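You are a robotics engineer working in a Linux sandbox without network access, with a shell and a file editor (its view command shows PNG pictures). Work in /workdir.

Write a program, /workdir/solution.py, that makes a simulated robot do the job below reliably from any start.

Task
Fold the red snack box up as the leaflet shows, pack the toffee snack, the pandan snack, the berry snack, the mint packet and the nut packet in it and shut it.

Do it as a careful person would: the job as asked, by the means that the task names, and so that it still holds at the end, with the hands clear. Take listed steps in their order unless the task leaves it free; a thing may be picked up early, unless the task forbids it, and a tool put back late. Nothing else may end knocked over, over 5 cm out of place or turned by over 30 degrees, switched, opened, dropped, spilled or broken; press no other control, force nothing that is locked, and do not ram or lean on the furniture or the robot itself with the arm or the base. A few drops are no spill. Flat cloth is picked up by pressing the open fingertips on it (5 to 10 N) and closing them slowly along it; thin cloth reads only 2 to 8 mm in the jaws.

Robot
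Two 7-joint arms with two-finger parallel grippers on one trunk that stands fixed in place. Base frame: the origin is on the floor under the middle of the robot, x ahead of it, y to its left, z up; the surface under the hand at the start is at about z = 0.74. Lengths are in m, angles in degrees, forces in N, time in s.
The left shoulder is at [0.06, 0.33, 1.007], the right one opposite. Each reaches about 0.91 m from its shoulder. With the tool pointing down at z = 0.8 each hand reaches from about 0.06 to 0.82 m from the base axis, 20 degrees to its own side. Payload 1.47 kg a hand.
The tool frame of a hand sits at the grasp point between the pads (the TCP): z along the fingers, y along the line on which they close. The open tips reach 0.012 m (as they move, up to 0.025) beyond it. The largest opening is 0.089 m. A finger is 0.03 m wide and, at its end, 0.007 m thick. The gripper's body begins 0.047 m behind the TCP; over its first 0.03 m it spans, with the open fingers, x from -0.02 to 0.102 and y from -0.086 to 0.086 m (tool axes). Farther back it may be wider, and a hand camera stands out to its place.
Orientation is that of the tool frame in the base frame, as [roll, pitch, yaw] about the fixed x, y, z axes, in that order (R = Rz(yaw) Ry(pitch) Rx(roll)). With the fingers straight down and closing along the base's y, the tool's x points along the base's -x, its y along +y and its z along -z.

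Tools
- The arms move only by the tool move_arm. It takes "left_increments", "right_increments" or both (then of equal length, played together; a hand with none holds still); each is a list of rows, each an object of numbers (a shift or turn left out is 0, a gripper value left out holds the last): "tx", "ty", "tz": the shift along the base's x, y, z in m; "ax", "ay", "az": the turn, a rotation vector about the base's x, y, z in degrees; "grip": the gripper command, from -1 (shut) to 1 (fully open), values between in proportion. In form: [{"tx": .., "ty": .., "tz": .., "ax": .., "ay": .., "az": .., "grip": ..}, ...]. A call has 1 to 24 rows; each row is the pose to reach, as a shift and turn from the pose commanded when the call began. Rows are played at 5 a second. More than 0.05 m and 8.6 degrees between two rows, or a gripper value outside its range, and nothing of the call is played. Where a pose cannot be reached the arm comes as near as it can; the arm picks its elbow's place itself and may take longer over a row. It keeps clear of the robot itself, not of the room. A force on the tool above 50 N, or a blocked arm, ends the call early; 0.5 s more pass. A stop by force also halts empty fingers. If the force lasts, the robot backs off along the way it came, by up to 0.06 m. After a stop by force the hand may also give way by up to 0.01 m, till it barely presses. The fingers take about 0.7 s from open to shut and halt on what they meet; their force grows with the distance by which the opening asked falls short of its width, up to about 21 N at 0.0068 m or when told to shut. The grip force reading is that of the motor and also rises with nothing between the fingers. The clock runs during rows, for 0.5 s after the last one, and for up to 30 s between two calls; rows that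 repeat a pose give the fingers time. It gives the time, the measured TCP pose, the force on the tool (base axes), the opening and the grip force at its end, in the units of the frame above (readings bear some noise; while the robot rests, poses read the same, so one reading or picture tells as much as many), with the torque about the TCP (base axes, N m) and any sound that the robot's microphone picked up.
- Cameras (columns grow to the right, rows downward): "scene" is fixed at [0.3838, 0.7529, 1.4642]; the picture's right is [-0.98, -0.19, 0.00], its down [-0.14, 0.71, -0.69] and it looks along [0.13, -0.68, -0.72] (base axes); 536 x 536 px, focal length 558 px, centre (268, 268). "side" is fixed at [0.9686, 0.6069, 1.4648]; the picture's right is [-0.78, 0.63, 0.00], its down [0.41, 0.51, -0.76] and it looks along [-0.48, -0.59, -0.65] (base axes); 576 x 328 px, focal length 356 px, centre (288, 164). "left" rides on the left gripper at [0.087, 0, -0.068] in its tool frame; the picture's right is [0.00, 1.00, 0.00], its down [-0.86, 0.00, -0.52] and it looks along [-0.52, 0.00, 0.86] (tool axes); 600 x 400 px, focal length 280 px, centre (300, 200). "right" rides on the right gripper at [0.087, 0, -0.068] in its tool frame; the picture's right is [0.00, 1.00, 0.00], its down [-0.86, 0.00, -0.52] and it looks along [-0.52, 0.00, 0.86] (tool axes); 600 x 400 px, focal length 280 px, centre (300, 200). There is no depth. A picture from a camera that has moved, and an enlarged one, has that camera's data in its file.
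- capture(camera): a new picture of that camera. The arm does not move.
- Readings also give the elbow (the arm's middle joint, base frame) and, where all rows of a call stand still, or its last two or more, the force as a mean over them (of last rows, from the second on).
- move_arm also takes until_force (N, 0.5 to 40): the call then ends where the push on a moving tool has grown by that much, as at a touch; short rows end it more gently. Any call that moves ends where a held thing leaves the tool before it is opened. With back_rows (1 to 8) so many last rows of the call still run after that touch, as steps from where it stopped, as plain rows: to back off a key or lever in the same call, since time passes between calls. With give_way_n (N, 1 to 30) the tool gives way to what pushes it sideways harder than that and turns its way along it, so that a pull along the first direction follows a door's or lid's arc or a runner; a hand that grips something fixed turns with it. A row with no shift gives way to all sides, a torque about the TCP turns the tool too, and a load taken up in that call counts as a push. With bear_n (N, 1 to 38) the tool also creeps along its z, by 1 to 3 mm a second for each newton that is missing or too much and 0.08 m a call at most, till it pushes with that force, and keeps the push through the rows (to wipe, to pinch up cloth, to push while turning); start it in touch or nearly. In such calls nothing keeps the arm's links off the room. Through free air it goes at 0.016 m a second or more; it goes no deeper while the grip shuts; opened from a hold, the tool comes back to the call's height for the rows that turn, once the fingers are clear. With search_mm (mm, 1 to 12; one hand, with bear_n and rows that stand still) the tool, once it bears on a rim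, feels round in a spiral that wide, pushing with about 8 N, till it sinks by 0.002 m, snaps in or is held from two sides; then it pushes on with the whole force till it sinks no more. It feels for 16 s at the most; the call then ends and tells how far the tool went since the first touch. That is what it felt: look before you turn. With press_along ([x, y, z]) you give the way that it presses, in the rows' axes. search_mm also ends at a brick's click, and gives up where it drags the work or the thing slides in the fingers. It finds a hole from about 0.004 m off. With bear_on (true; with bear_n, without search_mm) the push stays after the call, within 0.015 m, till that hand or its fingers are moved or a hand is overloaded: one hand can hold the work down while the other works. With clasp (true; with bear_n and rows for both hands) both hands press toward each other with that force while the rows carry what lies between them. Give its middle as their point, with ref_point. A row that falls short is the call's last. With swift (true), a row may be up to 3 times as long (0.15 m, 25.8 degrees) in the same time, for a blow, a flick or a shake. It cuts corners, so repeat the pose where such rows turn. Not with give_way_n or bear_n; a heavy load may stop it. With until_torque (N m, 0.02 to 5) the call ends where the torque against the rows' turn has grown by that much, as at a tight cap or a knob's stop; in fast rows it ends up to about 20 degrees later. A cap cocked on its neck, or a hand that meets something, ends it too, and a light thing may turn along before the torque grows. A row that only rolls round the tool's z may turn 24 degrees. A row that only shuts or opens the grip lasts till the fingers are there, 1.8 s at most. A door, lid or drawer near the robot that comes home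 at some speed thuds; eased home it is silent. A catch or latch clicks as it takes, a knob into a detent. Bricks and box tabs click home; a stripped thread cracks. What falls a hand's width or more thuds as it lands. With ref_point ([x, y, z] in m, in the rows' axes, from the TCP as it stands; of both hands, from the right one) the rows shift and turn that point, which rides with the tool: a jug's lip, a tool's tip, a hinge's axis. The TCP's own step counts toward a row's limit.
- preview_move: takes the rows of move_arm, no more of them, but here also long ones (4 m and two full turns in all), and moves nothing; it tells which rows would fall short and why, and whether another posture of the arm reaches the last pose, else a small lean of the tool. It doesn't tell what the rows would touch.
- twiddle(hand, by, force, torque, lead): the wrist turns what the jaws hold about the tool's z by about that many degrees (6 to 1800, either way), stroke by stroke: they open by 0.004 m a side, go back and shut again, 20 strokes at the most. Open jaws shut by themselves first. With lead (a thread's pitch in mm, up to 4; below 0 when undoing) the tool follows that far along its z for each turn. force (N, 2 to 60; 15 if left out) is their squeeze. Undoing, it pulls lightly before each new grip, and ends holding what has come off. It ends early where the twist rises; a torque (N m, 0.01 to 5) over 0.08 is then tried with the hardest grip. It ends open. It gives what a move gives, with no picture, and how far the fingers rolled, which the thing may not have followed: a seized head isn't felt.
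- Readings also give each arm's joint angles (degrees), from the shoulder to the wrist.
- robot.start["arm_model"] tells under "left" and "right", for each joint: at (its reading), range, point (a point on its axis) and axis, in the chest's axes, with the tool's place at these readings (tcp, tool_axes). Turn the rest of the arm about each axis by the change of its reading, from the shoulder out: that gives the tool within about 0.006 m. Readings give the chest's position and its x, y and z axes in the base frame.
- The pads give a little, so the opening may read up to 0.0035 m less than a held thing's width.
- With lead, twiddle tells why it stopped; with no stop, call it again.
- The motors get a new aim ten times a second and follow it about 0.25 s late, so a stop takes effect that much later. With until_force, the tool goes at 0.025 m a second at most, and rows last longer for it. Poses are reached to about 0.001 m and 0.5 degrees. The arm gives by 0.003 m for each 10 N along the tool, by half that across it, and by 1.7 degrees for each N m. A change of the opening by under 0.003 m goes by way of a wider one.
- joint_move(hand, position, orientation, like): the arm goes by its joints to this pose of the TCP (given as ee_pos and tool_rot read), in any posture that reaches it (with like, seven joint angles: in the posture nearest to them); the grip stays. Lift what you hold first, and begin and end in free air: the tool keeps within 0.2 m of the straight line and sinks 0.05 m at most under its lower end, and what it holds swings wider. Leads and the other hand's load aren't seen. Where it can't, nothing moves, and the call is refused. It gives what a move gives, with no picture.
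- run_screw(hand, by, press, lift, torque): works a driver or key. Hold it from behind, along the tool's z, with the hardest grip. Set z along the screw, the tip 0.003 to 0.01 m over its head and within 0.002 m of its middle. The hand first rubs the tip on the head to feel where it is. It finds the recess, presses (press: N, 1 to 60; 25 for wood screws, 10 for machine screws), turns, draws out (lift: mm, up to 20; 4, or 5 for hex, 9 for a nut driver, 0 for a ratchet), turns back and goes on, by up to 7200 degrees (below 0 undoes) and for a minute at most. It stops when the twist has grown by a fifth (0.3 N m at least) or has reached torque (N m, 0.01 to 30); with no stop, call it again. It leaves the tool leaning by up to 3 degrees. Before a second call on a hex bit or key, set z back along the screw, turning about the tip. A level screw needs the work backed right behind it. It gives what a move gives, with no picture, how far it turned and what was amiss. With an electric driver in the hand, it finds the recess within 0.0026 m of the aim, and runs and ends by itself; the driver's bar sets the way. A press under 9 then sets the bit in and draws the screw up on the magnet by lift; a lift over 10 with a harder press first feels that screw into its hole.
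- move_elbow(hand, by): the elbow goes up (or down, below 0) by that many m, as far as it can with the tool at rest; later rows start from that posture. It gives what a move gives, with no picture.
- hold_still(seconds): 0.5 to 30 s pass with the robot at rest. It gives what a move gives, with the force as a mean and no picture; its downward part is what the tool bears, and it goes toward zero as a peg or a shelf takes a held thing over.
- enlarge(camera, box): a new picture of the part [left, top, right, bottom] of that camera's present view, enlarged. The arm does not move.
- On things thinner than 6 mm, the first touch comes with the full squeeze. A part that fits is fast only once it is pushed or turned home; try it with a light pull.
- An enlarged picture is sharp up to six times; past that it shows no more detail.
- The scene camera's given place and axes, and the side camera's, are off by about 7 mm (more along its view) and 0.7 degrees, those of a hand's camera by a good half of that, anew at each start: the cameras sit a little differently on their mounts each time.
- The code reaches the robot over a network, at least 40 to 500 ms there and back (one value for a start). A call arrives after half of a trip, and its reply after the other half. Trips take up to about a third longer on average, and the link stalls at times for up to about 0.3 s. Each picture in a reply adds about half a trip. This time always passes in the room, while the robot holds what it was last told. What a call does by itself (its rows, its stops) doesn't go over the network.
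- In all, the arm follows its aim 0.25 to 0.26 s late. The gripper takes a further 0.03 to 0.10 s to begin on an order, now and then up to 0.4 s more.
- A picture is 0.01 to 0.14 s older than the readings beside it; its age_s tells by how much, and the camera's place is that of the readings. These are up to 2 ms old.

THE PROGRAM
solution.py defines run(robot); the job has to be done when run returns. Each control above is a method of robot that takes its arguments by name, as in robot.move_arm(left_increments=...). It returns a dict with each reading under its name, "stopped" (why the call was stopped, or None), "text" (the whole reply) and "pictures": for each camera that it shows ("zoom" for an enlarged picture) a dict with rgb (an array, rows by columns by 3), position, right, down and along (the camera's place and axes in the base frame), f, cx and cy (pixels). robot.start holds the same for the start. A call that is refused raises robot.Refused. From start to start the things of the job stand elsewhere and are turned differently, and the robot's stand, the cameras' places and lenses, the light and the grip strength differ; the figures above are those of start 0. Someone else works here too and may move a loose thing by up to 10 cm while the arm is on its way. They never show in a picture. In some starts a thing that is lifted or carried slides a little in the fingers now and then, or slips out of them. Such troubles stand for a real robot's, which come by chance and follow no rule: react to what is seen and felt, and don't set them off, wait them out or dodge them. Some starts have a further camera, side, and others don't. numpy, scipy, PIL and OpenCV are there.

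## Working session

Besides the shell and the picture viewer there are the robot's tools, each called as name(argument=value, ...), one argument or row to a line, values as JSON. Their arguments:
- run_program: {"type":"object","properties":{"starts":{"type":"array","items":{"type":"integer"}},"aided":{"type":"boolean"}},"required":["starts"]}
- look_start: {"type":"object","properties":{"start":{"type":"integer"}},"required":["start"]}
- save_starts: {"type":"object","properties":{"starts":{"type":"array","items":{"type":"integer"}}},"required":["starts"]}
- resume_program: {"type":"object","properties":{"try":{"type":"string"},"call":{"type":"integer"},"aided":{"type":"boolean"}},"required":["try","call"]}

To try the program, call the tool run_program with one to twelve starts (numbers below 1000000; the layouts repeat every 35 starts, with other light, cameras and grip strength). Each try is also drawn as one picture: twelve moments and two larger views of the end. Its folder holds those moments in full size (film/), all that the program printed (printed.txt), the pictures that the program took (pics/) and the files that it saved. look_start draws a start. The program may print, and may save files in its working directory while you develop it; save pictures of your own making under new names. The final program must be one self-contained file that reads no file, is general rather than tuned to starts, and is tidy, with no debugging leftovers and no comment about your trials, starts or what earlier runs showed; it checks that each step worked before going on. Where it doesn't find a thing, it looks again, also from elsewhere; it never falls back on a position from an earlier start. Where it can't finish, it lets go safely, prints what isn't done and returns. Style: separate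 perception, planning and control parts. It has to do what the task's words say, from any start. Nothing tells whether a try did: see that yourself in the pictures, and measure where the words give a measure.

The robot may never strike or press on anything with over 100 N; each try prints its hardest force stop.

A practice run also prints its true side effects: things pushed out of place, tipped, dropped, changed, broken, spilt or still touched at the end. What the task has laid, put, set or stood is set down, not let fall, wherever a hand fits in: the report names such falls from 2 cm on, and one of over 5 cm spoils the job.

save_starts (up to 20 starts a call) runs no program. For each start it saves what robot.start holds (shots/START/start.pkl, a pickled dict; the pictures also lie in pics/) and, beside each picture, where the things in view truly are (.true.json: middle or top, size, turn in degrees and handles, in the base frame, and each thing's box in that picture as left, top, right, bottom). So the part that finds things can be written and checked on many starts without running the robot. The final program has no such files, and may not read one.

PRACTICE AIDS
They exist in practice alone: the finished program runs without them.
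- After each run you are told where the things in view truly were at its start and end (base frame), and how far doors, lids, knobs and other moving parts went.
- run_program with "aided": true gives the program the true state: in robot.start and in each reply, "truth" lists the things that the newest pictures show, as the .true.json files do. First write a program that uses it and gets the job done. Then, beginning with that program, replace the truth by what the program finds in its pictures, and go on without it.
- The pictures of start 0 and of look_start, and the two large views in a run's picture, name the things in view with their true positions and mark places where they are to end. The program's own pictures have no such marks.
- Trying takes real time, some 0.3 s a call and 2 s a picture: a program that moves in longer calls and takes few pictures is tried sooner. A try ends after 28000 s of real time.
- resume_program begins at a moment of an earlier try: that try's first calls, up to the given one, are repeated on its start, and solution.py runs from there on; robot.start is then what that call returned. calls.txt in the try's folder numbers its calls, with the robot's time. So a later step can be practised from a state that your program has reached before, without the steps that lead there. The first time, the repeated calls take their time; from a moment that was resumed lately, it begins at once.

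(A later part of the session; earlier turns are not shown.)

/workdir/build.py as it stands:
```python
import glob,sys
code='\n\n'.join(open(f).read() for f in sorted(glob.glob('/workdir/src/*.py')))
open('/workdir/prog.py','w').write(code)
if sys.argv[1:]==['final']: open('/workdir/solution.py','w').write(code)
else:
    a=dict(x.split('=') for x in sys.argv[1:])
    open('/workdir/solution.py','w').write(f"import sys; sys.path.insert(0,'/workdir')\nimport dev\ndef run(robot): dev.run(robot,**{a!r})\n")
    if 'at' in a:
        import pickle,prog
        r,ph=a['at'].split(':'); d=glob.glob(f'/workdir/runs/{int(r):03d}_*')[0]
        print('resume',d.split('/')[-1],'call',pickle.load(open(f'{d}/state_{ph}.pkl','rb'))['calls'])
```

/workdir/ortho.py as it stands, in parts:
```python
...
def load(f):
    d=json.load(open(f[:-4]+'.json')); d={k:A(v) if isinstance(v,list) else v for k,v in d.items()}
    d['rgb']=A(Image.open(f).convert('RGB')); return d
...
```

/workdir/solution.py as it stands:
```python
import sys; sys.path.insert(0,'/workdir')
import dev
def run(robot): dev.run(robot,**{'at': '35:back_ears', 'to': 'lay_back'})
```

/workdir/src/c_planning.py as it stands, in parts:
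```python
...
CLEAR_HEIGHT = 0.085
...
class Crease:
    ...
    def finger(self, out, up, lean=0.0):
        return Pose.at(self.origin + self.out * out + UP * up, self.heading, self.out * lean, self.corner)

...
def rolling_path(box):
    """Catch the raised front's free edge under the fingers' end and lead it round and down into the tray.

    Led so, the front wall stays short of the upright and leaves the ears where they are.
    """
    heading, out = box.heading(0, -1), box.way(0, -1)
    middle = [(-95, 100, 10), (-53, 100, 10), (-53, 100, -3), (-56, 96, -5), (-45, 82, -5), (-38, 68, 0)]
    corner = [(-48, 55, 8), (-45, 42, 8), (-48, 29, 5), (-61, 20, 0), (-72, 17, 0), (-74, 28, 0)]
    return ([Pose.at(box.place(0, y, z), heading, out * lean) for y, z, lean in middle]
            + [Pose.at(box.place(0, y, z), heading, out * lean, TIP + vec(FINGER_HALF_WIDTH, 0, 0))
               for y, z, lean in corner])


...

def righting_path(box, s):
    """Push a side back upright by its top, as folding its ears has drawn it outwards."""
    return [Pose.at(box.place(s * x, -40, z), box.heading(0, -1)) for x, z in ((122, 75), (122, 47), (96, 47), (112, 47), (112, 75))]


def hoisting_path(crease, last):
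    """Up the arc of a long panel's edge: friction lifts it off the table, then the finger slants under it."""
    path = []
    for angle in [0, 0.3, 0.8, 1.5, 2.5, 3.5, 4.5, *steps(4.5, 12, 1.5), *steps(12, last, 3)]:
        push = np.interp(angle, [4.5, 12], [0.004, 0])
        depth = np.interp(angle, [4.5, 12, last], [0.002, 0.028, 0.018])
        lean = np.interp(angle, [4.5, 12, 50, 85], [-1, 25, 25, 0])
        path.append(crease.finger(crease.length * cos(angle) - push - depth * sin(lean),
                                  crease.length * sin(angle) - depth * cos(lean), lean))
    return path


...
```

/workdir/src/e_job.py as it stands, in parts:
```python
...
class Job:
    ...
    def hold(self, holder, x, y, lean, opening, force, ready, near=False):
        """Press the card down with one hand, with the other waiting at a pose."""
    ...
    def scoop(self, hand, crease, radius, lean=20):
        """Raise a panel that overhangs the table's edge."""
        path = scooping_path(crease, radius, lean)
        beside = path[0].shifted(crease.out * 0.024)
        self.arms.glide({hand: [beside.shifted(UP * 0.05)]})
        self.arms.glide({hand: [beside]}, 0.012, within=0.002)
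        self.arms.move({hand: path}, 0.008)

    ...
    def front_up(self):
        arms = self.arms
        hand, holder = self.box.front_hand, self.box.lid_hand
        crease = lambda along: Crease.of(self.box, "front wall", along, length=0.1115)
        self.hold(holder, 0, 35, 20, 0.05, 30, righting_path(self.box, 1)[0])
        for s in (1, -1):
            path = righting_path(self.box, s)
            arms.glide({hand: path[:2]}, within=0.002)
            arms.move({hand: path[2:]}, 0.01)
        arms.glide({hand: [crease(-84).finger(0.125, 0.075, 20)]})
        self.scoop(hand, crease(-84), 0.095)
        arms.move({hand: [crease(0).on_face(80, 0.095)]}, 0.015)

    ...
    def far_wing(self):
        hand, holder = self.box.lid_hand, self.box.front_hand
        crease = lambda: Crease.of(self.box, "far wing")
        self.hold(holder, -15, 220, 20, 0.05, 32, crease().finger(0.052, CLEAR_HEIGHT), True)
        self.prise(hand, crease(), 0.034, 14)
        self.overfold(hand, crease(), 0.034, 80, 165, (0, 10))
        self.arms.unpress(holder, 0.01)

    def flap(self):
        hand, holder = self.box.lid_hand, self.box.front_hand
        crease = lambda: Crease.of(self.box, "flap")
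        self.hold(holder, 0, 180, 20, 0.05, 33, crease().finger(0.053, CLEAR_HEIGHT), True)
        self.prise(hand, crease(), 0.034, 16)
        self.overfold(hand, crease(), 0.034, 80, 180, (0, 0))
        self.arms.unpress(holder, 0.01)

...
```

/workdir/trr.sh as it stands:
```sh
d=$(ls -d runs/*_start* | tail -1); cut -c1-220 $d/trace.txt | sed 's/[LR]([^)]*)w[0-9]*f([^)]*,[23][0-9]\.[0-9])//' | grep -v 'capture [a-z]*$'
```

resume_program(
  try="035_start3",
  call=97,
  aided=true,
)

```text
start 3: the program ran to its end; ended at 319 s after 64 calls; force stops 0; side effects: none; picture: runs/049_start3/film.png
truly, at the start (base frame, m): red snack box middle [0.57, -0.011, 0.741], turned 8.0 degrees; toffee snack middle [0.435, -0.213, 0.749], turned -6.0 degrees; red snack box inside top [0.57, -0.009, 0.743], turned 8.0 degrees; pandan snack middle [0.514, -0.358, 0.749], turned -91.0 degrees; berry snack middle [0.667, -0.256, 0.749], turned 157.0 degrees; mint packet middle [0.499, 0.465, 0.749], turned 154.0 degrees; nut packet middle [0.58, 0.44, 0.75], turned 95.0 degrees; red snack box left front ear middle [0.469, -0.134, 0.741], turned to -0.0 degrees (shut 90.0, open 0.0); red snack box left lid wing middle [0.432, 0.186, 0.741], turned to 0.0 degrees (shut 90.0, open 0.0); red snack box left back ear middle [0.437, 0.079, 0.741], turned to 0.0 degrees (shut 90.0, open 0.0); red snack box left side middle [0.453, -0.028, 0.741], turned to 0.0 degrees (shut 90.0, open 0.0); red snack box wall top middle [0.59, -0.147, 0.741], turned to -0.0 degrees (shut 90.0, open 0.0); red snack box inner wall middle [0.595, -0.176, 0.741], turned to -0.0 degrees (shut 90.0, open 0.0); red snack box front wall middle [0.586, -0.118, 0.741],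 turned to -0.0 degrees (shut 90.0, open 0.0); red snack box lid middle [0.539, 0.198, 0.741], turned to 0.0 degrees (shut 90.0, open 0.0); red snack box back wall middle [0.554, 0.097, 0.741], turned to -0.0 degrees (shut 90.0, open 0.0)
truly, at the end (base frame, m): red snack box middle [0.431, -0.095, 0.741], turned -2.0 degrees; toffee snack middle [0.658, -0.36, 0.749], turned -89.0 degrees; red snack box inside top [0.431, -0.093, 0.743], turned -2.0 degrees; pandan snack middle [0.501, -0.43, 0.749], turned -90.0 degrees; berry snack middle [0.667, -0.256, 0.749], turned 157.0 degrees; mint packet middle [0.499, 0.465, 0.749], turned 154.0 degrees; nut packet middle [0.58, 0.44, 0.75], turned 95.0 degrees; red snack box inner wall middle [0.429, -0.185, 0.801], turned to 45.4 degrees (shut 90.0, open 0.0); red snack box right back ear middle [0.498, -0.012, 0.769], turned to 77.3 degrees (shut 90.0, open 0.0); red snack box left back ear middle [0.369, -0.008, 0.769], turned to 75.7 degrees (shut 90.0, open 0.0); red snack box back wall middle [0.434, 0.013, 0.742], turned to 0.0 degrees (shut 90.0, open 0.0); red snack box wall top middle [0.428, -0.209, 0.786], turned to 56.8 degrees (shut 90.0, open 0.0); red snack box right side middle [0.524, -0.098, 0.768], turned to 87.1 degrees (shut 90.0, open 0.0); red snack box front wall middle [0.428, -0.194, 0.762], turned to 50.6 degrees (shut 90.0, open 0.0); red snack box left side middle [0.338, -0.092, 0.768], turned to 87.1 degrees (shut 90.0, open 0.0); red snack box right front ear middle [0.492, -0.178, 0.769], turned to 84.9 degrees (shut 90.0, open 0.0)
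truly, parts that move: red snack box left front ear turns from 90 (shut) to 0 (open) degrees: -0 at the start, -0 to 102.4 on the way, 89.5 at the end; red snack box left lid wing turns from 90 (shut) to 0 (open) degrees: 0 at the start, 0 to 0 on the way, 0 at the end; red snack box left back ear turns from 90 (shut) to 0 (open) degrees: 0 at the start, 0 to 83.5 on the way, 75.7 at the end; red snack box left side turns from 90 (shut) to 0 (open) degrees: 0 at the start, 0 to 90.6 on the way, 87.1 at the end; red snack box wall top turns from 90 (shut) to 0 (open) degrees: -0 at the start, -0 to 98.3 on the way, 56.8 at the end; red snack box inner wall turns from 90 (shut) to 0 (open) degrees: -0 at the start, -0 to 78.6 on the way, 45.4 at the end; red snack box front wall turns from 90 (shut) to 0 (open) degrees: -0 at the start, -0 to 91.6 on the way, 50.6 at the end; red snack box lid turns from 90 (shut) to 0 (open) degrees: 0 at the start, 0 to 0 on the way, 0 at the end
SETBACK in front_over the tabs do not click home
```

```bash
cd /workdir; sh trr.sh | cut -c1-160
```

```text
98 hold.regroup.glide t217 L(2,20,11.9)w50f(0.2,-1.5,0.3) R(120,-40,74.7)
99 hold.press.stay t219 
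102 front_up.glide t221  R(119,-39,47.1)
103 front_up.glide t222  R(123,-41,47.2)
104 front_up t224  R(113,-41,73.4) rs=88
105 front_up.glide t227  R(-121,-41,45.7)
106 front_up.glide t228  R(-122,-40,47.1)
107 front_up t230  R(-114,-40,76.1) ls=88
108 front_up.glide t233  R(-82,-221,70.9)
109 front_up.scoop.glide t234  R(-84,-219,21.1)
110 front_up.scoop.glide t237  R(-85,-221,-31.8)
111 front_up.scoop t242  R(-83,-144,78.0) I=7 ls=85 rs=83 lfe=84 T=8 F=54
112 front_up.scoop t244  R(-85,-131,85.5)f(1.1,-2.3,-0.8) F=63
113 front_up t246  R(0,-116,95.1) I=5 T=6 F=76 lfe=87
114 front_over t248  R(0,-95,101.7) F=87 rfe=89
115 front_over t250  R(-1,-53,101.3)f(0.8,-1.3,2.4) I=13 T=22 ls=83 F=92 rs=81 lfe=102
116 front_over t252  R(-1,-52,102.0)f(-0.0,-0.8,3.5) T=24 lfe=93
117 front_over t252  R(-1,-55,99.0)f(-0.6,0.7,6.1) I=15 T=33 F=85 lfe=89
118 front_over t254  R(-1,-43,83.1)f(0.5,1.1,3.9) T=57 F=82
119 front_over t256  R(-0,-36,69.9)f(-1.0,0.2,2.2) T=67 F=84 rs=83
120 front_over t257  R(0,-32,59.5)f(-0.6,0.1,4.1) I=17 T=77 F=87 rfe=96 lfe=93 ls=86
121 front_over t258  R(0,-30,47.7)f(0.8,-0.3,3.1) T=92 F=91 rfe=94 ls=90
122 front_over t260  R(0,-32,33.6)f(-0.1,-0.1,6.3) I=31 T=98
123 front_over t262  R(0,-44,23.9)f(-1.6,-0.7,7.2) I=56 lfe=90 rfe=90 rs=90
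124 front_over t263  R(1,-48,22.9)f(0.1,11.2,5.9) I=63 F=89
125 front_over t265  R(-1,-52,28.6)f(1.4,9.6,-0.8) T=97
126 front_over t268  R(-2,-56,29.6)f(-2.7,4.1,2.5) box[0.435, -0.083, 0.741]1/0 I=58
127 front_over.<genexpr>.press_home t270  R(-2,-58,27.3)f(-3.9,18.3,13.0) I=62
128 front_over.<genexpr>.press_home t271  R(-0,-57,23.8)f(-2.4,15.9,20.1)
129 front_over.<genexpr>.press_home t272  R(1,-56,19.7)f(-1.7,16.7,21.0)
130 front_over.<genexpr>.press_home t274  R(2,-55,15.5)f(-7.3,7.3,30.0)
131 front_over.<genexpr>.press_home t275  R(2,-54,13.9)f(-1.4,18.6,25.0)
132 front_over.<genexpr>.press_home t276  R(3,-53,10.3)f(-0.4,17.9,21.8)
133 front_over.<genexpr>.press_home t277  R(3,-52,6.6)f(1.4,16.5,19.4) box[0.436, -0.085, 0.741]1/0 I=64
134 front_over.<genexpr>.press_home t278  R(3,-52,3.5)f(-1.3,14.9,21.5)
135 front_over.<genexpr>.press_home t280  R(3,-52,2.9)f(-2.9,11.2,28.1) T=95
136 front_over.<genexpr>.press_home t282 L(-1,24,-12.1)w59f(0.7,1.1,19.1) R(3,-52,2.8)f(-3.6,12.4,34.4) I=67
137 front_over.<genexpr>.press_home t283 L(-2,24,-13.0)w60f(2.6,-4.1,14.9) R(3,-52,2.7)f(-2.8,12.5,39.0)
138 front_over.<genexpr>.press_home t286 L(-4,20,-12.6)w59f(0.1,-7.3,16.3) R(-2,-69,18.8)f(-1.0,10.8,-1.8) box[0.433, -0.095, 0.741]0/0 I=68 T=93 lbe=78 rbe=80
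139 front_over.<genexpr>.press_home t288 L(-4,20,-12.5)w59f(-0.2,-8.4,15.6) R(-1,-69,18.1)f(-4.2,10.5,10.5)
140 front_over.<genexpr>.press_home t289 L(-4,20,-12.5)w59f(-0.0,-7.9,15.4) R(1,-68,14.8)f(-1.6,13.3,14.9)
141 front_over.<genexpr>.press_home t290 L(-4,20,-12.3)w59f(0.8,-8.7,16.6) R(1,-67,13.1)f(-1.4,14.0,17.0)
142 front_over.<genexpr>.press_home t291 L(-4,20,-12.4)w59f(-0.9,-8.3,15.8) R(2,-66,10.5)f(0.5,15.2,18.1)
143 front_over.<genexpr>.press_home t293 L(-4,20,-12.4)w59f(-0.3,-7.0,16.8) R(2,-66,7.8)f(-1.2,14.1,17.2)
144 front_over.<genexpr>.press_home t294 L(-4,20,-12.2)w59f(0.7,-7.6,15.8) R(2,-65,5.9)f(-1.4,15.4,18.8)
145 front_over.<genexpr>.press_home t295 L(-4,20,-12.2)w59f(-0.1,-7.7,15.0) R(2,-64,3.5)f(-2.0,13.6,21.9)
146 front_over.<genexpr>.press_home t296 L(-4,20,-12.2)w59f(0.3,-7.6,15.2) R(2,-64,3.1)f(-3.6,13.1,28.0) I=70
147 front_over.<genexpr>.press_home t298 L(-4,21,-12.2)w59f(0.5,-7.6,15.9) R(2,-64,2.7)f(-3.5,11.8,37.2)
148 front_over.<genexpr>.press_home t301 L(-4,20,-12.4)w59f(-0.4,-9.0,15.8) R(-2,-69,18.2)f(-0.0,3.8,0.3) box[0.432, -0.097, 0.741]-1/0 I=76 T=86
149 front_over.<genexpr>.press_home t302 L(-4,20,-12.4)w59f(-0.6,-8.1,15.4) R(-1,-69,14.9)f(-1.1,6.9,6.2)
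150 front_over.<genexpr>.press_home t303 L(-4,20,-12.3)w59f(-0.8,-7.6,16.5) R(0,-69,12.5)f(-1.9,13.1,10.8) T=88
151 front_over.<genexpr>.press_home t305 L(-4,20,-12.3)w59f(-0.3,-7.4,15.3) R(1,-68,10.7)f(-0.9,12.6,13.6) rbe=78
152 front_over.<genexpr>.press_home t306 L(-4,20,-12.3)w59f(0.0,-9.0,16.7) R(1,-68,8.5)f(-1.9,13.2,15.0)
153 front_over.<genexpr>.press_home t307 L(-4,20,-12.2)w59f(-1.6,-8.0,15.8) R(1,-67,6.1)f(0.2,14.0,15.4)
154 front_over.<genexpr>.press_home t308 L(-4,20,-12.2)w59f(-0.3,-8.0,15.9) R(2,-66,3.6)f(0.5,14.5,16.4)
155 front_over.<genexpr>.press_home t309 L(-4,20,-12.2)w59f(0.6,-8.5,16.7) R(2,-66,2.8)f(-4.7,14.0,25.6) I=78
156 front_over.<genexpr>.press_home t310 L(-4,20,-12.0)w59f(0.5,-7.8,15.6) R(2,-66,2.6)f(-5.2,12.0,31.7)
157 front_over.<genexpr>.press_home t312 L(-4,21,-11.9)w59f(0.5,-8.4,16.2) R(2,-66,2.5)f(-6.8,10.8,38.9) T=86
158 front_over t315 L(-4,22,-13.2)w60f(-0.9,-7.4,15.3) R(-1,-46,85.2) box[0.431, -0.096, 0.741]-2/0 I=45 ls=88 T=57 rs=87 F=51 rfe=85
159 front_over.unpress t317 L(-3,25,5.4)w55f(0.3,-0.1,5.9) STOP stopped in row 5 (left hand): the held thing left the tool; the commanded pose i lbe=76
160 front_over.unpress t319 L(-0,20,48.1)w49
SETBACK the tabs do not click home
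```

```bash
cd /workdir
python - <<'E'
p='src/c_planning.py'; s=open(p).read()
i=s.index("def righting_path"); j=s.index("def hoisting_path")
s=s[:i]+s[j:]
s=s.replace("(-56, 96, -5), (-45, 82, -5), (-38, 68, 0)]","(-54, 95, -5), (-43, 83, -5), (-33, 70, 0)]")
s=s.replace("corner = [(-48, 55, 8), (-45, 42, 8),","corner = [(-41, 55, 8), (-41, 42, 8),")
open(p,'w').write(s)
p='src/e_job.py'; s=open(p).read()
i=s.index("        self.hold(holder, 0, 35, 20, 0.05, 30, righting"); j=s.index("        self.scoop(hand, crease(-84), 0.095)")
s=s[:i]+"        self.hold(holder, 0, 35, 20, 0.05, 25, crease(-84).finger(0.125, CLEAR_HEIGHT, 20))\n"+s[j:]
open(p,'w').write(s)
E
python build.py at=35:front_up to=lay_back
```

```text
resume 035_start3 call 106
```

resume_program(
  try="035_start3",
  call=106,
  aided=true,
)

```text
start 3: the program ran to its end; ended at 325 s after 52 calls; force stops 0; side effects: none; picture: runs/050_start3/film.png
truly, at the start (base frame, m): red snack box middle [0.57, -0.011, 0.741], turned 8.0 degrees; toffee snack middle [0.435, -0.213, 0.749], turned -6.0 degrees; red snack box inside top [0.57, -0.009, 0.743], turned 8.0 degrees; pandan snack middle [0.514, -0.358, 0.749], turned -91.0 degrees; berry snack middle [0.667, -0.256, 0.749], turned 157.0 degrees; mint packet middle [0.499, 0.465, 0.749], turned 154.0 degrees; nut packet middle [0.58, 0.44, 0.75], turned 95.0 degrees; red snack box left front ear middle [0.469, -0.134, 0.741], turned to -0.0 degrees (shut 90.0, open 0.0); red snack box left lid wing middle [0.432, 0.186, 0.741], turned to 0.0 degrees (shut 90.0, open 0.0); red snack box left back ear middle [0.437, 0.079, 0.741], turned to 0.0 degrees (shut 90.0, open 0.0); red snack box left side middle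 [0.453, -0.028, 0.741], turned to 0.0 degrees (shut 90.0, open 0.0); red snack box wall top middle [0.59, -0.147, 0.741], turned to -0.0 degrees (shut 90.0, open 0.0); red snack box inner wall middle [0.595, -0.176, 0.741], turned to -0.0 degrees (shut 90.0, open 0.0); red snack box front wall middle [0.586, -0.118, 0.741], turned to -0.0 degrees (shut 90.0, open 0.0); red snack box lid middle [0.539, 0.198, 0.741], turned to 0.0 degrees (shut 90.0, open 0.0); red snack box back wall middle [0.554, 0.097, 0.741], turned to -0.0 degrees (shut 90.0, open 0.0)
truly, at the end (base frame, m): red snack box middle [0.437, -0.069, 0.786], turned 0.0 degrees; toffee snack middle [0.658, -0.36, 0.749], turned -89.0 degrees; red snack box inside top [0.437, -0.067, 0.786], turned 0.0 degrees; pandan snack middle [0.501, -0.43, 0.749], turned -90.0 degrees; berry snack middle [0.667, -0.256, 0.749], turned 157.0 degrees; mint packet middle [0.499, 0.465, 0.749], turned 154.0 degrees; nut packet middle [0.58, 0.44, 0.75], turned 95.0 degrees; red snack box lid middle [0.437, 0.129, 0.744], turned to 1.6 degrees (shut 90.0, open 0.0); red snack box lid flap middle [0.437, 0.227, 0.747], turned to 1.4 degrees (shut 90.0, open 0.0); red snack box back wall middle [0.437, 0.026, 0.741], turned to 32.8 degrees (shut 90.0, open 0.0); red snack box left lid wing middle [0.329, 0.132, 0.744], turned to 0.4 degrees (shut 90.0, open 0.0); red snack box right lid wing middle [0.544, 0.132, 0.744], turned to 0.3 degrees (shut 90.0, open 0.0); red snack box left back ear middle [0.374, 0.014, 0.764], turned to 83.6 degrees (shut 90.0, open 0.0); red snack box right back ear middle [0.5, 0.014, 0.764], turned to 83.9 degrees (shut 90.0, open 0.0); red snack box left side middle [0.345, -0.055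, 0.808], turned to 88.8 degrees (shut 90.0, open 0.0); red snack box right side middle [0.529, -0.055, 0.808], turned to 88.8 degrees (shut 90.0, open 0.0)
truly, parts that move: red snack box left front ear turns from 90 (shut) to 0 (open) degrees: -0 at the start, -0 to 96.8 on the way, 89.6 at the end; red snack box left lid wing turns from 90 (shut) to 0 (open) degrees: 0 at the start, 0 to 0.4 on the way, 0.4 at the end; red snack box left back ear turns from 90 (shut) to 0 (open) degrees: 0 at the start, 0 to 90 on the way, 83.6 at the end; red snack box left side turns from 90 (shut) to 0 (open) degrees: 0 at the start, 0 to 88.8 on the way, 88.8 at the end; red snack box wall top turns from 90 (shut) to 0 (open) degrees: -0 at the start, -0 to 81.8 on the way, 80.9 at the end; red snack box inner wall turns from 90 (shut) to 0 (open) degrees: -0 at the start, -0 to 123.4 on the way, 98.2 at the end; red snack box front wall turns from 90 (shut) to 0 (open) degrees: -0 at the start, -0 to 92.6 on the way, 89.5 at the end; red snack box lid turns from 90 (shut) to 0 (open) degrees: 0 at the start, 0 to 2.9 on the way, 1.6 at the end
```

```bash
cd /workdir; sh trr.sh | cut -c1-160
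```

```text
107 front_over t232  R(2,-94,101.6) F=88 rfe=89
108 front_over t235  R(3,-52,102.3)f(0.5,-2.3,3.7) I=14 T=19 F=93 rfe=103
109 front_over t236  R(3,-52,103.7)f(0.3,-1.5,3.1) rfe=99
110 front_over t237  R(3,-50,100.8)f(0.4,1.8,6.4) T=26 F=90 rfe=92
111 front_over t238  R(3,-40,86.9)f(2.5,0.3,4.7) I=19 T=44 F=86 rfe=89
112 front_over t240  R(3,-32,73.5)f(0.6,0.2,3.9) I=35 T=42 F=88 rfe=93
113 front_over t242  R(3,-26,61.9)f(-1.0,-1.7,5.4) I=49 F=91 rfe=97 lfe=97
114 front_over t243  R(4,-25,50.7)f(-0.3,-0.5,8.4) I=79 T=29 rfe=94 lfe=94 rs=82
115 front_over t244  R(5,-28,42.3)f(-2.9,3.0,17.1) I=93 T=27
116 front_over t246  R(5,-34,34.2)f(-5.0,9.4,17.6) I=104 T=30 F=89 rfe=89 lfe=89 rs=84
117 front_over t248  R(5,-41,29.0)f(-1.3,17.4,11.6) I=109 T=35
118 front_over t249  R(3,-50,30.7)f(1.9,9.7,1.3) box[0.435, -0.085, 0.741]0/0 I=111 T=40 rs=86
119 front_over t252  R(1,-56,29.6)f(-1.4,3.2,2.1) T=38
120 front_over.<genexpr>.press_home t254  R(1,-63,24.4)f(-3.8,12.4,7.9) I=123 T=45
121 front_over.<genexpr>.press_home t256  R(3,-66,17.4)f(-0.2,9.1,5.3) T=54 F=91 rs=88
122 front_over.<genexpr>.press_home t257  R(3,-67,11.3)f(-2.3,11.9,8.1) I=121 T=58
123 front_over.<genexpr>.press_home t258  R(4,-67,10.8)f(-3.7,11.8,12.6)
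124 front_over.<genexpr>.press_home t259  R(4,-67,10.2)f(-6.1,12.8,17.4) I=118 T=62
125 front_over.<genexpr>.press_home t261  R(4,-67,9.1)f(-6.8,12.3,22.6) I=110 T=70
126 front_over.<genexpr>.press_home t262  R(5,-67,7.5)f(-6.8,13.5,25.4) heard=click, click *click I=100 T=80 | heard: click, click
127 front_over.<genexpr>.press_home t263  R(6,-66,6.3)f(-5.8,12.5,26.8)
128 front_over.<genexpr>.press_home t264  R(6,-66,5.5)f(-7.0,14.1,30.4) I=97
129 front_over t267  R(3,-43,86.3) ls=89
130 front_over.unpress t269 L(-1,23,12.0)w50 STOP stopped in row 5 (left hand): the held thing left the tool; the commanded pose i box[0.435, -0.081, 0.741]0/0
131 front_over.unpress t271 L(2,20,50.6)w50f(0.5,1.8,-2.2) R(3,-43,87.1)f(-1.6,-2.8,2.7)
132 hold.regroup.glide t276 L(1,355,86.1) R(3,16,69.3)w60
133 hold.regroup.glide t278 L(1,355,86.0) R(4,16,10.1)w60
134 hold.regroup.glide t279 R(1,15,8.4)w60
135 hold.press.stay t281 
138 back_wall.meet_edge.glide t284 L(1,355,3.3) 
139 back_wall.meet_edge t286 L(-2,355,0.4)f(-0.5,-0.5,2.7) 
140 back_wall t289 L(-1,347,0.4)f(1.7,6.9,1.7) 
141 back_wall t291 L(-2,346,14.6)f(2.4,8.9,0.9)  box[0.435, -0.081, 0.741]1/0
142 back_wall t293 L(-1,329,22.2)f(0.6,0.3,-1.5)  box[0.436, -0.084, 0.741]0/0 B=6
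143 back_wall t296 L(-2,300,95.3)  fl=3 B=18
144 back_wall t298 L(-0,254,159.3)  B=36
145 back_wall t300 L(-2,191,205.5)  B=56 lbe=87 rbe=87
146 back_wall t302 L(-2,122,230.8)  B=75 lbe=88 rbe=88
147 back_wall t304 L(-2,44,228.1)  B=90 lbe=90 rbe=90
148 back_wall.wait t308 
149 back_wall t311 L(-3,269,140.5)  B=40 lbe=85 rbe=85
150 back_wall.glide t312 L(-1,354,174.4) 
151 back_wall.glide t313 L(-0,356,168.6) 
152 back_wall.unpress t315 R(-2,15,10.7)w60 STOP stopped in row 5 (right hand): the held thing left the tool; the commanded pose 
153 back_wall.unpress t316 R(-1,16,49.3)w60
154 lay_back.travel.glide t319 R(1,118,146.7)w50 L=3
155 lay_back t323 R(1,215,12.5)w50 box[0.437, -0.07, 0.785]0/33 B=33
```

```bash
cd /workdir; sed -i 's/self.hold(holder, -15, 220, 20, 0.05, 32,/self.hold(holder, -15, 220, 20, 0.05, 28,/; s/self.hold(holder, 0, 180, 20, 0.05, 33,/self.hold(holder, 0, 180, 20, 0.05, 28,/' src/e_job.py; python build.py at=50:lay_back
```

```text
resume 050_start3 call 157
```

resume_program(
  try="050_start3",
  call=157,
  aided=true,
)

```text
start 3: the program ran to its end; ended at 337 s after 11 calls; force stops 0; side effects: snack box lid is still touched; picture: runs/051_start3/film.png
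truly, at the start (base frame, m): red snack box middle [0.57, -0.011, 0.741], turned 8.0 degrees; toffee snack middle [0.435, -0.213, 0.749], turned -6.0 degrees; red snack box inside top [0.57, -0.009, 0.743], turned 8.0 degrees; pandan snack middle [0.514, -0.358, 0.749], turned -91.0 degrees; berry snack middle [0.667, -0.256, 0.749], turned 157.0 degrees; mint packet middle [0.499, 0.465, 0.749], turned 154.0 degrees; nut packet middle [0.58, 0.44, 0.75], turned 95.0 degrees; red snack box left front ear middle [0.469, -0.134, 0.741], turned to -0.0 degrees (shut 90.0, open 0.0); red snack box left lid wing middle [0.432, 0.186, 0.741], turned to 0.0 degrees (shut 90.0, open 0.0); red snack box left back ear middle [0.437, 0.079, 0.741], turned to 0.0 degrees (shut 90.0, open 0.0); red snack box left side middle [0.453, -0.028, 0.741], turned to 0.0 degrees (shut 90.0, open 0.0); red snack box wall top middle [0.59, -0.147, 0.741], turned to -0.0 degrees (shut 90.0, open 0.0); red snack box inner wall middle [0.595, -0.176, 0.741], turned to -0.0 degrees (shut 90.0, open 0.0); red snack box front wall middle [0.586, -0.118, 0.741], turned to -0.0 degrees (shut 90.0, open 0.0); red snack box lid middle [0.539, 0.198, 0.741], turned to 0.0 degrees (shut 90.0, open 0.0); red snack box back wall middle [0.554, 0.097, 0.741], turned to -0.0 degrees (shut 90.0, open 0.0)
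truly, at the end (base frame, m): red snack box middle [0.437, -0.069, 0.786], turned 0.0 degrees; toffee snack middle [0.658, -0.36, 0.749], turned -89.0 degrees; red snack box inside top [0.437, -0.067, 0.786], turned 0.0 degrees; pandan snack middle [0.501, -0.43, 0.749], turned -90.0 degrees; berry snack middle [0.667, -0.256, 0.749], turned 157.0 degrees; mint packet middle [0.499, 0.465, 0.749], turned 154.0 degrees; nut packet middle [0.58, 0.44, 0.75], turned 95.0 degrees; red snack box lid middle [0.437, 0.129, 0.741], turned to 0.0 degrees (shut 90.0, open 0.0); red snack box right lid wing middle [0.544, 0.132, 0.742], turned to 0.3 degrees (shut 90.0, open 0.0); red snack box left lid wing middle [0.33, 0.132, 0.742], turned to 0.4 degrees (shut 90.0, open 0.0); red snack box lid flap middle [0.437, 0.227, 0.742], turned to 1.4 degrees (shut 90.0, open 0.0); red snack box back wall middle [0.437, 0.026, 0.741], turned to 32.8 degrees (shut 90.0, open 0.0); red snack box right back ear middle [0.5, 0.014, 0.764], turned to 83.9 degrees (shut 90.0, open 0.0); red snack box left back ear middle [0.374, 0.014, 0.764], turned to 83.6 degrees (shut 90.0, open 0.0); red snack box right side middle [0.529, -0.055, 0.808], turned to 88.8 degrees (shut 90.0, open 0.0); red snack box wall top middle [0.437, -0.106, 0.873], turned to 80.9 degrees (shut 90.0, open 0.0)
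truly, parts that move: red snack box left front ear turns from 90 (shut) to 0 (open) degrees: -0 at the start, -0 to 96.8 on the way, 89.6 at the end; red snack box left lid wing turns from 90 (shut) to 0 (open) degrees: 0 at the start, 0 to 0.4 on the way, 0.4 at the end; red snack box left back ear turns from 90 (shut) to 0 (open) degrees: 0 at the start, 0 to 90 on the way, 83.6 at the end; red snack box left side turns from 90 (shut) to 0 (open) degrees: 0 at the start, 0 to 88.8 on the way, 88.8 at the end; red snack box wall top turns from 90 (shut) to 0 (open) degrees: -0 at the start, -0 to 81.8 on the way, 80.9 at the end; red snack box inner wall turns from 90 (shut) to 0 (open) degrees: -0 at the start, -0 to 123.4 on the way, 98.2 at the end; red snack box front wall turns from 90 (shut) to 0 (open) degrees: -0 at the start, -0 to 92.6 on the way, 89.5 at the end; red snack box lid turns from 90 (shut) to 0 (open) degrees: 0 at the start, 0 to 2.9 on the way, 0 at the end
SETBACK in near_wing the left hand does not reach its place
```

```bash
cd /workdir; sh trr.sh | cut -c1-160
```

```text
158 near_wing.hold.glide t325 R(31,219,10.9)w50 L=1
159 near_wing.hold.glide t328 L(-138,313,89.8) | left hand out of reach, approached as far as the arm can: row 7 (row 7: the arm would meet the robot's body; sh
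160 near_wing.hold.glide t329 L(-154,237,81.8)
161 hold.press.stay t331 
164 near_wing.scoop.glide t333 L(-158,239,35.1)  | left hand out of reach, approached as far as the arm can: row 4 (row 4: joint 3, 7 at its end (1 is at the sh
165 near_wing.scoop.glide t334 L(-157,239,34.2)  | left hand out of reach, approached as far as the arm can: row 1 (row 1: joint 3, 7 at its end (1 is at the sh
166 near_wing.scoop.glide t335 L(-158,238,32.4)  | left hand out of reach, approached as far as the arm can: row 1 (row 1: joint 3, 7 at its end (1 is at the sh
167 near_wing.scoop.glide t336 L(-158,238,32.6)  | left hand out of reach, approached as far as the arm can: row 1 (row 1: joint 3, 7 at its end (1 is at the sh
SETBACK the left hand does not reach its place
```

```bash
cd /workdir; grep -E '^(159|164) ' runs/051_start3/trace.txt; cat lib.py; python - <<'E'
import pickle
s=pickle.load(open('/workdir/shots/3/start.pkl','rb'))
for h in ('left','right'):
    m=s['arm_model'][h]
    print(h, {k:v for k,v in m.items() if k!='joints'})
    for j in m.get('joints',[]): print(j)
E
```

```text
159 near_wing.hold.glide t328 L(-138,313,89.8) | left hand out of reach, approached as far as the arm can: row 7 (row 7: the arm would meet the robot's body; short by 0.021 m and 2.0 degrees)
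164 near_wing.scoop.glide t333 L(-158,239,35.1) R(30,220,7.9)w52f(-1.9,-1.0,20.3) | left hand out of reach, approached as far as the arm can: row 4 (row 4: joint 3, 7 at its end (1 is at the shoulder); short by 0.017 m and 0.0 degrees)
import numpy as np, math
from scipy.spatial.transform import Rotation as Rot
A=np.array
def rpy(v): return Rot.from_euler('xyz',v,degrees=True).as_matrix()
def rv(v): return Rot.from_rotvec(v,degrees=True).as_matrix()
def unit(v): v=A(v,float); return v/np.linalg.norm(v)
def frame(z,x=None,y=None):
    z=unit(z)
    if x is not None:
        x=A(x,float); x=unit(x-z*(x@z)); y=np.cross(z,x)
    else:
        y=A(y,float); y=unit(y-z*(y@z)); x=np.cross(y,z)
    return np.column_stack([x,y,z])
DOWN=frame([0,0,-1],x=[-1,0,0])
class Bot:
    def __init__(s,robot):
        s.r=robot; s.last=robot.start; s.cmd={}; s.truth={}; s.take(robot.start)
        for h in('left','right'): s.sync(h)
    def take(s,r):
        if 'left_ee_pos' in r: s.last=r
        for t in r.get('truth',[]) or []: s.truth[t['name'].replace('red snack box ','')]=t
        return r
    def sync(s,h): s.cmd[h]=(A(s.last[h+'_ee_pos']),rpy(s.last[h+'_tool_rot']))
    def pose(s,h): return A(s.last[h+'_ee_pos']),rpy(s.last[h+'_tool_rot'])
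    def force(s,h): return A(s.last[h+'_wrist_force'])
    def play(s,paths,step=0.04,turn=7.5,**kw):
        """paths: hand -> list of (pos,R,grip) of equal length; played in sync"""
        hs=list(paths); n=len(paths[hs[0]]); rows={h:[] for h in hs}
        prev={h:s.cmd[h] for h in hs}
        for i in range(n):
            k=1
            for h in hs:
                p,R,g=paths[h][i]; p0,R0=prev[h]
                k=max(k,math.ceil(np.linalg.norm(p-p0)/step),math.ceil(np.degrees(Rot.from_matrix(R@R0.T).magnitude())/turn))
            for h in hs:
                p,R,g=paths[h][i]; p0,R0=prev[h]; w=Rot.from_matrix(R@R0.T).as_rotvec()
                for j in range(1,k+1): rows[h].append((p0+(p-p0)*j/k,Rot.from_rotvec(w*j/k).as_matrix()@R0,g))
                prev[h]=(p,R)
        N=len(rows[hs[0]])
        for a in range(0,N,24):
            args={}
            for h in hs:
                p0,R0=s.cmd[h]; L=[]
                for p,R,g in rows[h][a:a+24]:
                    d=p-p0; w=Rot.from_matrix(R@R0.T).as_rotvec(degrees=True)
                    row=dict(zip(('tx','ty','tz','ax','ay','az'),map(float,[*d,*w])))
                    if g is not None: row['grip']=float(g)
                    L.append(row)
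                args[h+'_increments']=L
            r=s.take(s.r.move_arm(**args,**kw))
            for h in hs:
                s.cmd[h]=rows[h][min(a+24,N)-1][:2]
                if r['stopped'] or np.linalg.norm(s.pose(h)[0]-s.cmd[h][0])>0.01:
                    print('  !',h,str(r['stopped'])[:70],'off',np.round(s.pose(h)[0]-s.cmd[h][0],4)); s.sync(h)
            if r['stopped']: break
        return r
    def go(s,h,p,R=None,g=None,**kw):
        return s.play({h:[(A(p,float),s.cmd[h][1] if R is None else R,g)]},**kw)
def gw(w): return w/0.089*2-1
def project(pic,P):
    d=np.atleast_2d(P)-pic['position']; z=d@pic['along']
    return np.column_stack([pic['cx']+pic['f']*(d@pic['right'])/z,pic['cy']+pic['f']*(d@pic['down'])/z])
def zoom(b,cam,P,half):
    pic=b.r.start['pictures'].get(cam) if not hasattr(b,'cams') else b.cams[cam]
    u,v=project(pic,P)[0]; H,W=pic['rgb'].shape[:2]
    hw=half*W/H
    u=min(max(u,hw),W-hw); v=min(max(v,half),H-half)
    return b.take(b.r.enlarge(camera=cam,box=[int(u-hw),int(v-half),int(u+hw),int(v+half)]))
def tip(w): return 0.012-0.042+math.sqrt(0.055**2-(w/2-0.009)**2)
class Arm:
    def __init__(s,start,h):
        m=start['arm_model'][h]; c=A(start['chest position']); s.q0=A(m['at']); s.lim=A(m['range'])
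        s.pt=A(m['point'])+c; s.ax=A([unit(a) for a in m['axis']]); s.p0=A(m['tcp'])+c
        s.R0=Rot.from_matrix(A(m['tool_axes']).T).as_matrix()
        s.K=[A([[0,-a[2],a[1]],[a[2],0,-a[0]],[-a[1],a[0],0]]) for a in s.ax]
    def fk(s,q):
        R=np.eye(3); t=np.zeros(3); P=[];X=[]
        for i,d in enumerate(np.radians(q-s.q0)):
            P.append(R@s.pt[i]+t); X.append(R@s.ax[i])
            Ri=np.eye(3)+math.sin(d)*s.K[i]+(1-math.cos(d))*s.K[i]@s.K[i]
            t=t+R@(s.pt[i]-Ri@s.pt[i]); R=R@Ri
        return R@s.p0+t,R@s.R0,A(P),A(X)
    def ik(s,p,R,q=None,n=80):
        if q is None:
            az=np.degrees(math.atan2(p[1]-s.pt[0][1],p[0]-s.pt[0][0]))*s.ax[0][2]
            best=None
            for j7 in(-120,0,120):
                r=s.ik(p,R,A([az,20,0,90,0,70,j7],float))
                if best is None or r[1]+1e-6*abs(r[0][6])<best[1]+1e-6*abs(best[0][6]): best=r
            return best
        q=A(q,float)
        for it in range(n):
            pp,RR,P,X=s.fk(q); e=np.r_[p-pp,0.3*Rot.from_matrix(R@RR.T).as_rotvec()]
            J=np.vstack([np.cross(X,pp-P).T,0.3*X.T]); Ji=J.T@np.linalg.inv(J@J.T+1e-4*np.eye(6))
            z=np.zeros(7); z[2]=-0.3*np.radians(q[2])*(it<n-15)
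            d=Ji@e+z-Ji@(J@z); d*=min(1,0.3/np.abs(d).max()) if np.abs(d).max()>0 else 1
            q=np.clip(q+np.degrees(d),s.lim[:,0]+3,s.lim[:,1]-3)
        return q,np.linalg.norm(e)
def jump(b,h,p,R):
    if not hasattr(b,'arms'): b.arms={k:Arm(b.r.start,k) for k in('left','right')}
    q,e=b.arms[h].ik(A(p),R)
    r=b.take(b.r.joint_move(hand=h,position=[float(x) for x in p],orientation=[float(x) for x in Rot.from_matrix(R).as_euler('xyz',degrees=True)],like=[float(x) for x in q]))
    b.sync(h)
    return r
def angles(b,r=None):
    T=r['truth'] if r else b.truth.values()
    return ' '.join(f"{''.join(w[0] for w in t['name'].split()[3:])}={t['now']:.1f}" for t in T if 'now' in t and abs(t['now'])>1.5)
def boxpose(b):
    t=b.truth['red snack box']; return A(t['centre'][:2]+[0.74]),rv([0,0,t['yaw']])
def st(b,h):
    L=b.last; return f"{h[0]} p{np.round(b.pose(h)[0]*1000,1)} f{L[h+'_wrist_force']} w{L[h+'_grip_width']}"
def still(b,h,n=3,**kw): return b.play({h:[(*b.cmd[h],None)]*n},**kw)
def creep(b,h,p,R=None,n=3,**kw):
    R=b.cmd[h][1] if R is None else R
    return b.play({h:[(A(p),R,None)]*n},**kw)
left {'at': [40.21, -11.76, -13.16, 117.32, -2.76, 74.16, -151.91], 'range': [[-175.0, 175.0], [-116.0, 118.0], [-175.0, 175.0], [-3.0, 181.0], [-175.0, 175.0], [-95.0, 178.0], [-175.0, 175.0]], 'point': [[0.06, 0.33, 0.0], [0.06, 0.33, 0.0], [0.0144, 0.3686, 0.2868], [0.0603, 0.3454, 0.2973], [0.3714, 0.1837, 0.2783], [0.3714, 0.1837, 0.2783], [0.4385, 0.1479, 0.1813]], 'axis': [[0.0, 0.0, -1.0], [0.6456, 0.7636, 0.0], [0.1557, -0.1316, -0.979], [0.4585, 0.8875, -0.0464], [-0.8488, 0.4528, 0.2729], [0.4706, 0.8823, 0.0], [-0.0001, 0.0001, 1.0]], 'slides': [False, False, False, False, False, False, False], 'tcp': [0.4385, 0.1479, 0.0315], 'tool_axes': [[-1.0, -0.0003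, -0.0001], [-0.0003, 1.0, -0.0001], [0.0001, -0.0001, -1.0]]}
right {'at': [81.66, -27.3, -50.85, 126.47, -21.88, 72.81, -139.12], 'range': [[-175.0, 175.0], [-116.0, 118.0], [-175.0, 175.0], [-3.0, 181.0], [-175.0, 175.0], [-95.0, 178.0], [-175.0, 175.0]], 'point': [[0.06, -0.33, 0.0], [0.06, -0.33, 0.0], [0.0405, -0.463, 0.2604], [0.0851, -0.4397, 0.2756], [0.3673, -0.2333, 0.2431], [0.3673, -0.2333, 0.2431], [0.4248, -0.1836, 0.1461]], 'axis': [[0.0, 0.0, 1.0], [-0.9894, 0.1451, 0.0], [-0.0665, -0.4538, 0.8886], [-0.5247, 0.7735, 0.3557], [0.722, 0.6256, -0.2954], [-0.6549, 0.7557, -0.0003], [0.0003, -0.0002, -1.0]], 'slides': [False, False, False, False, False, False, False], 'tcp': [0.4248, -0.1836, -0.0037], 'tool_axes': [[-1.0, -0.0005, -0.0003], [-0.0005, 1.0, -0.0002], [0.0003, -0.0002, -1.0]]}
```

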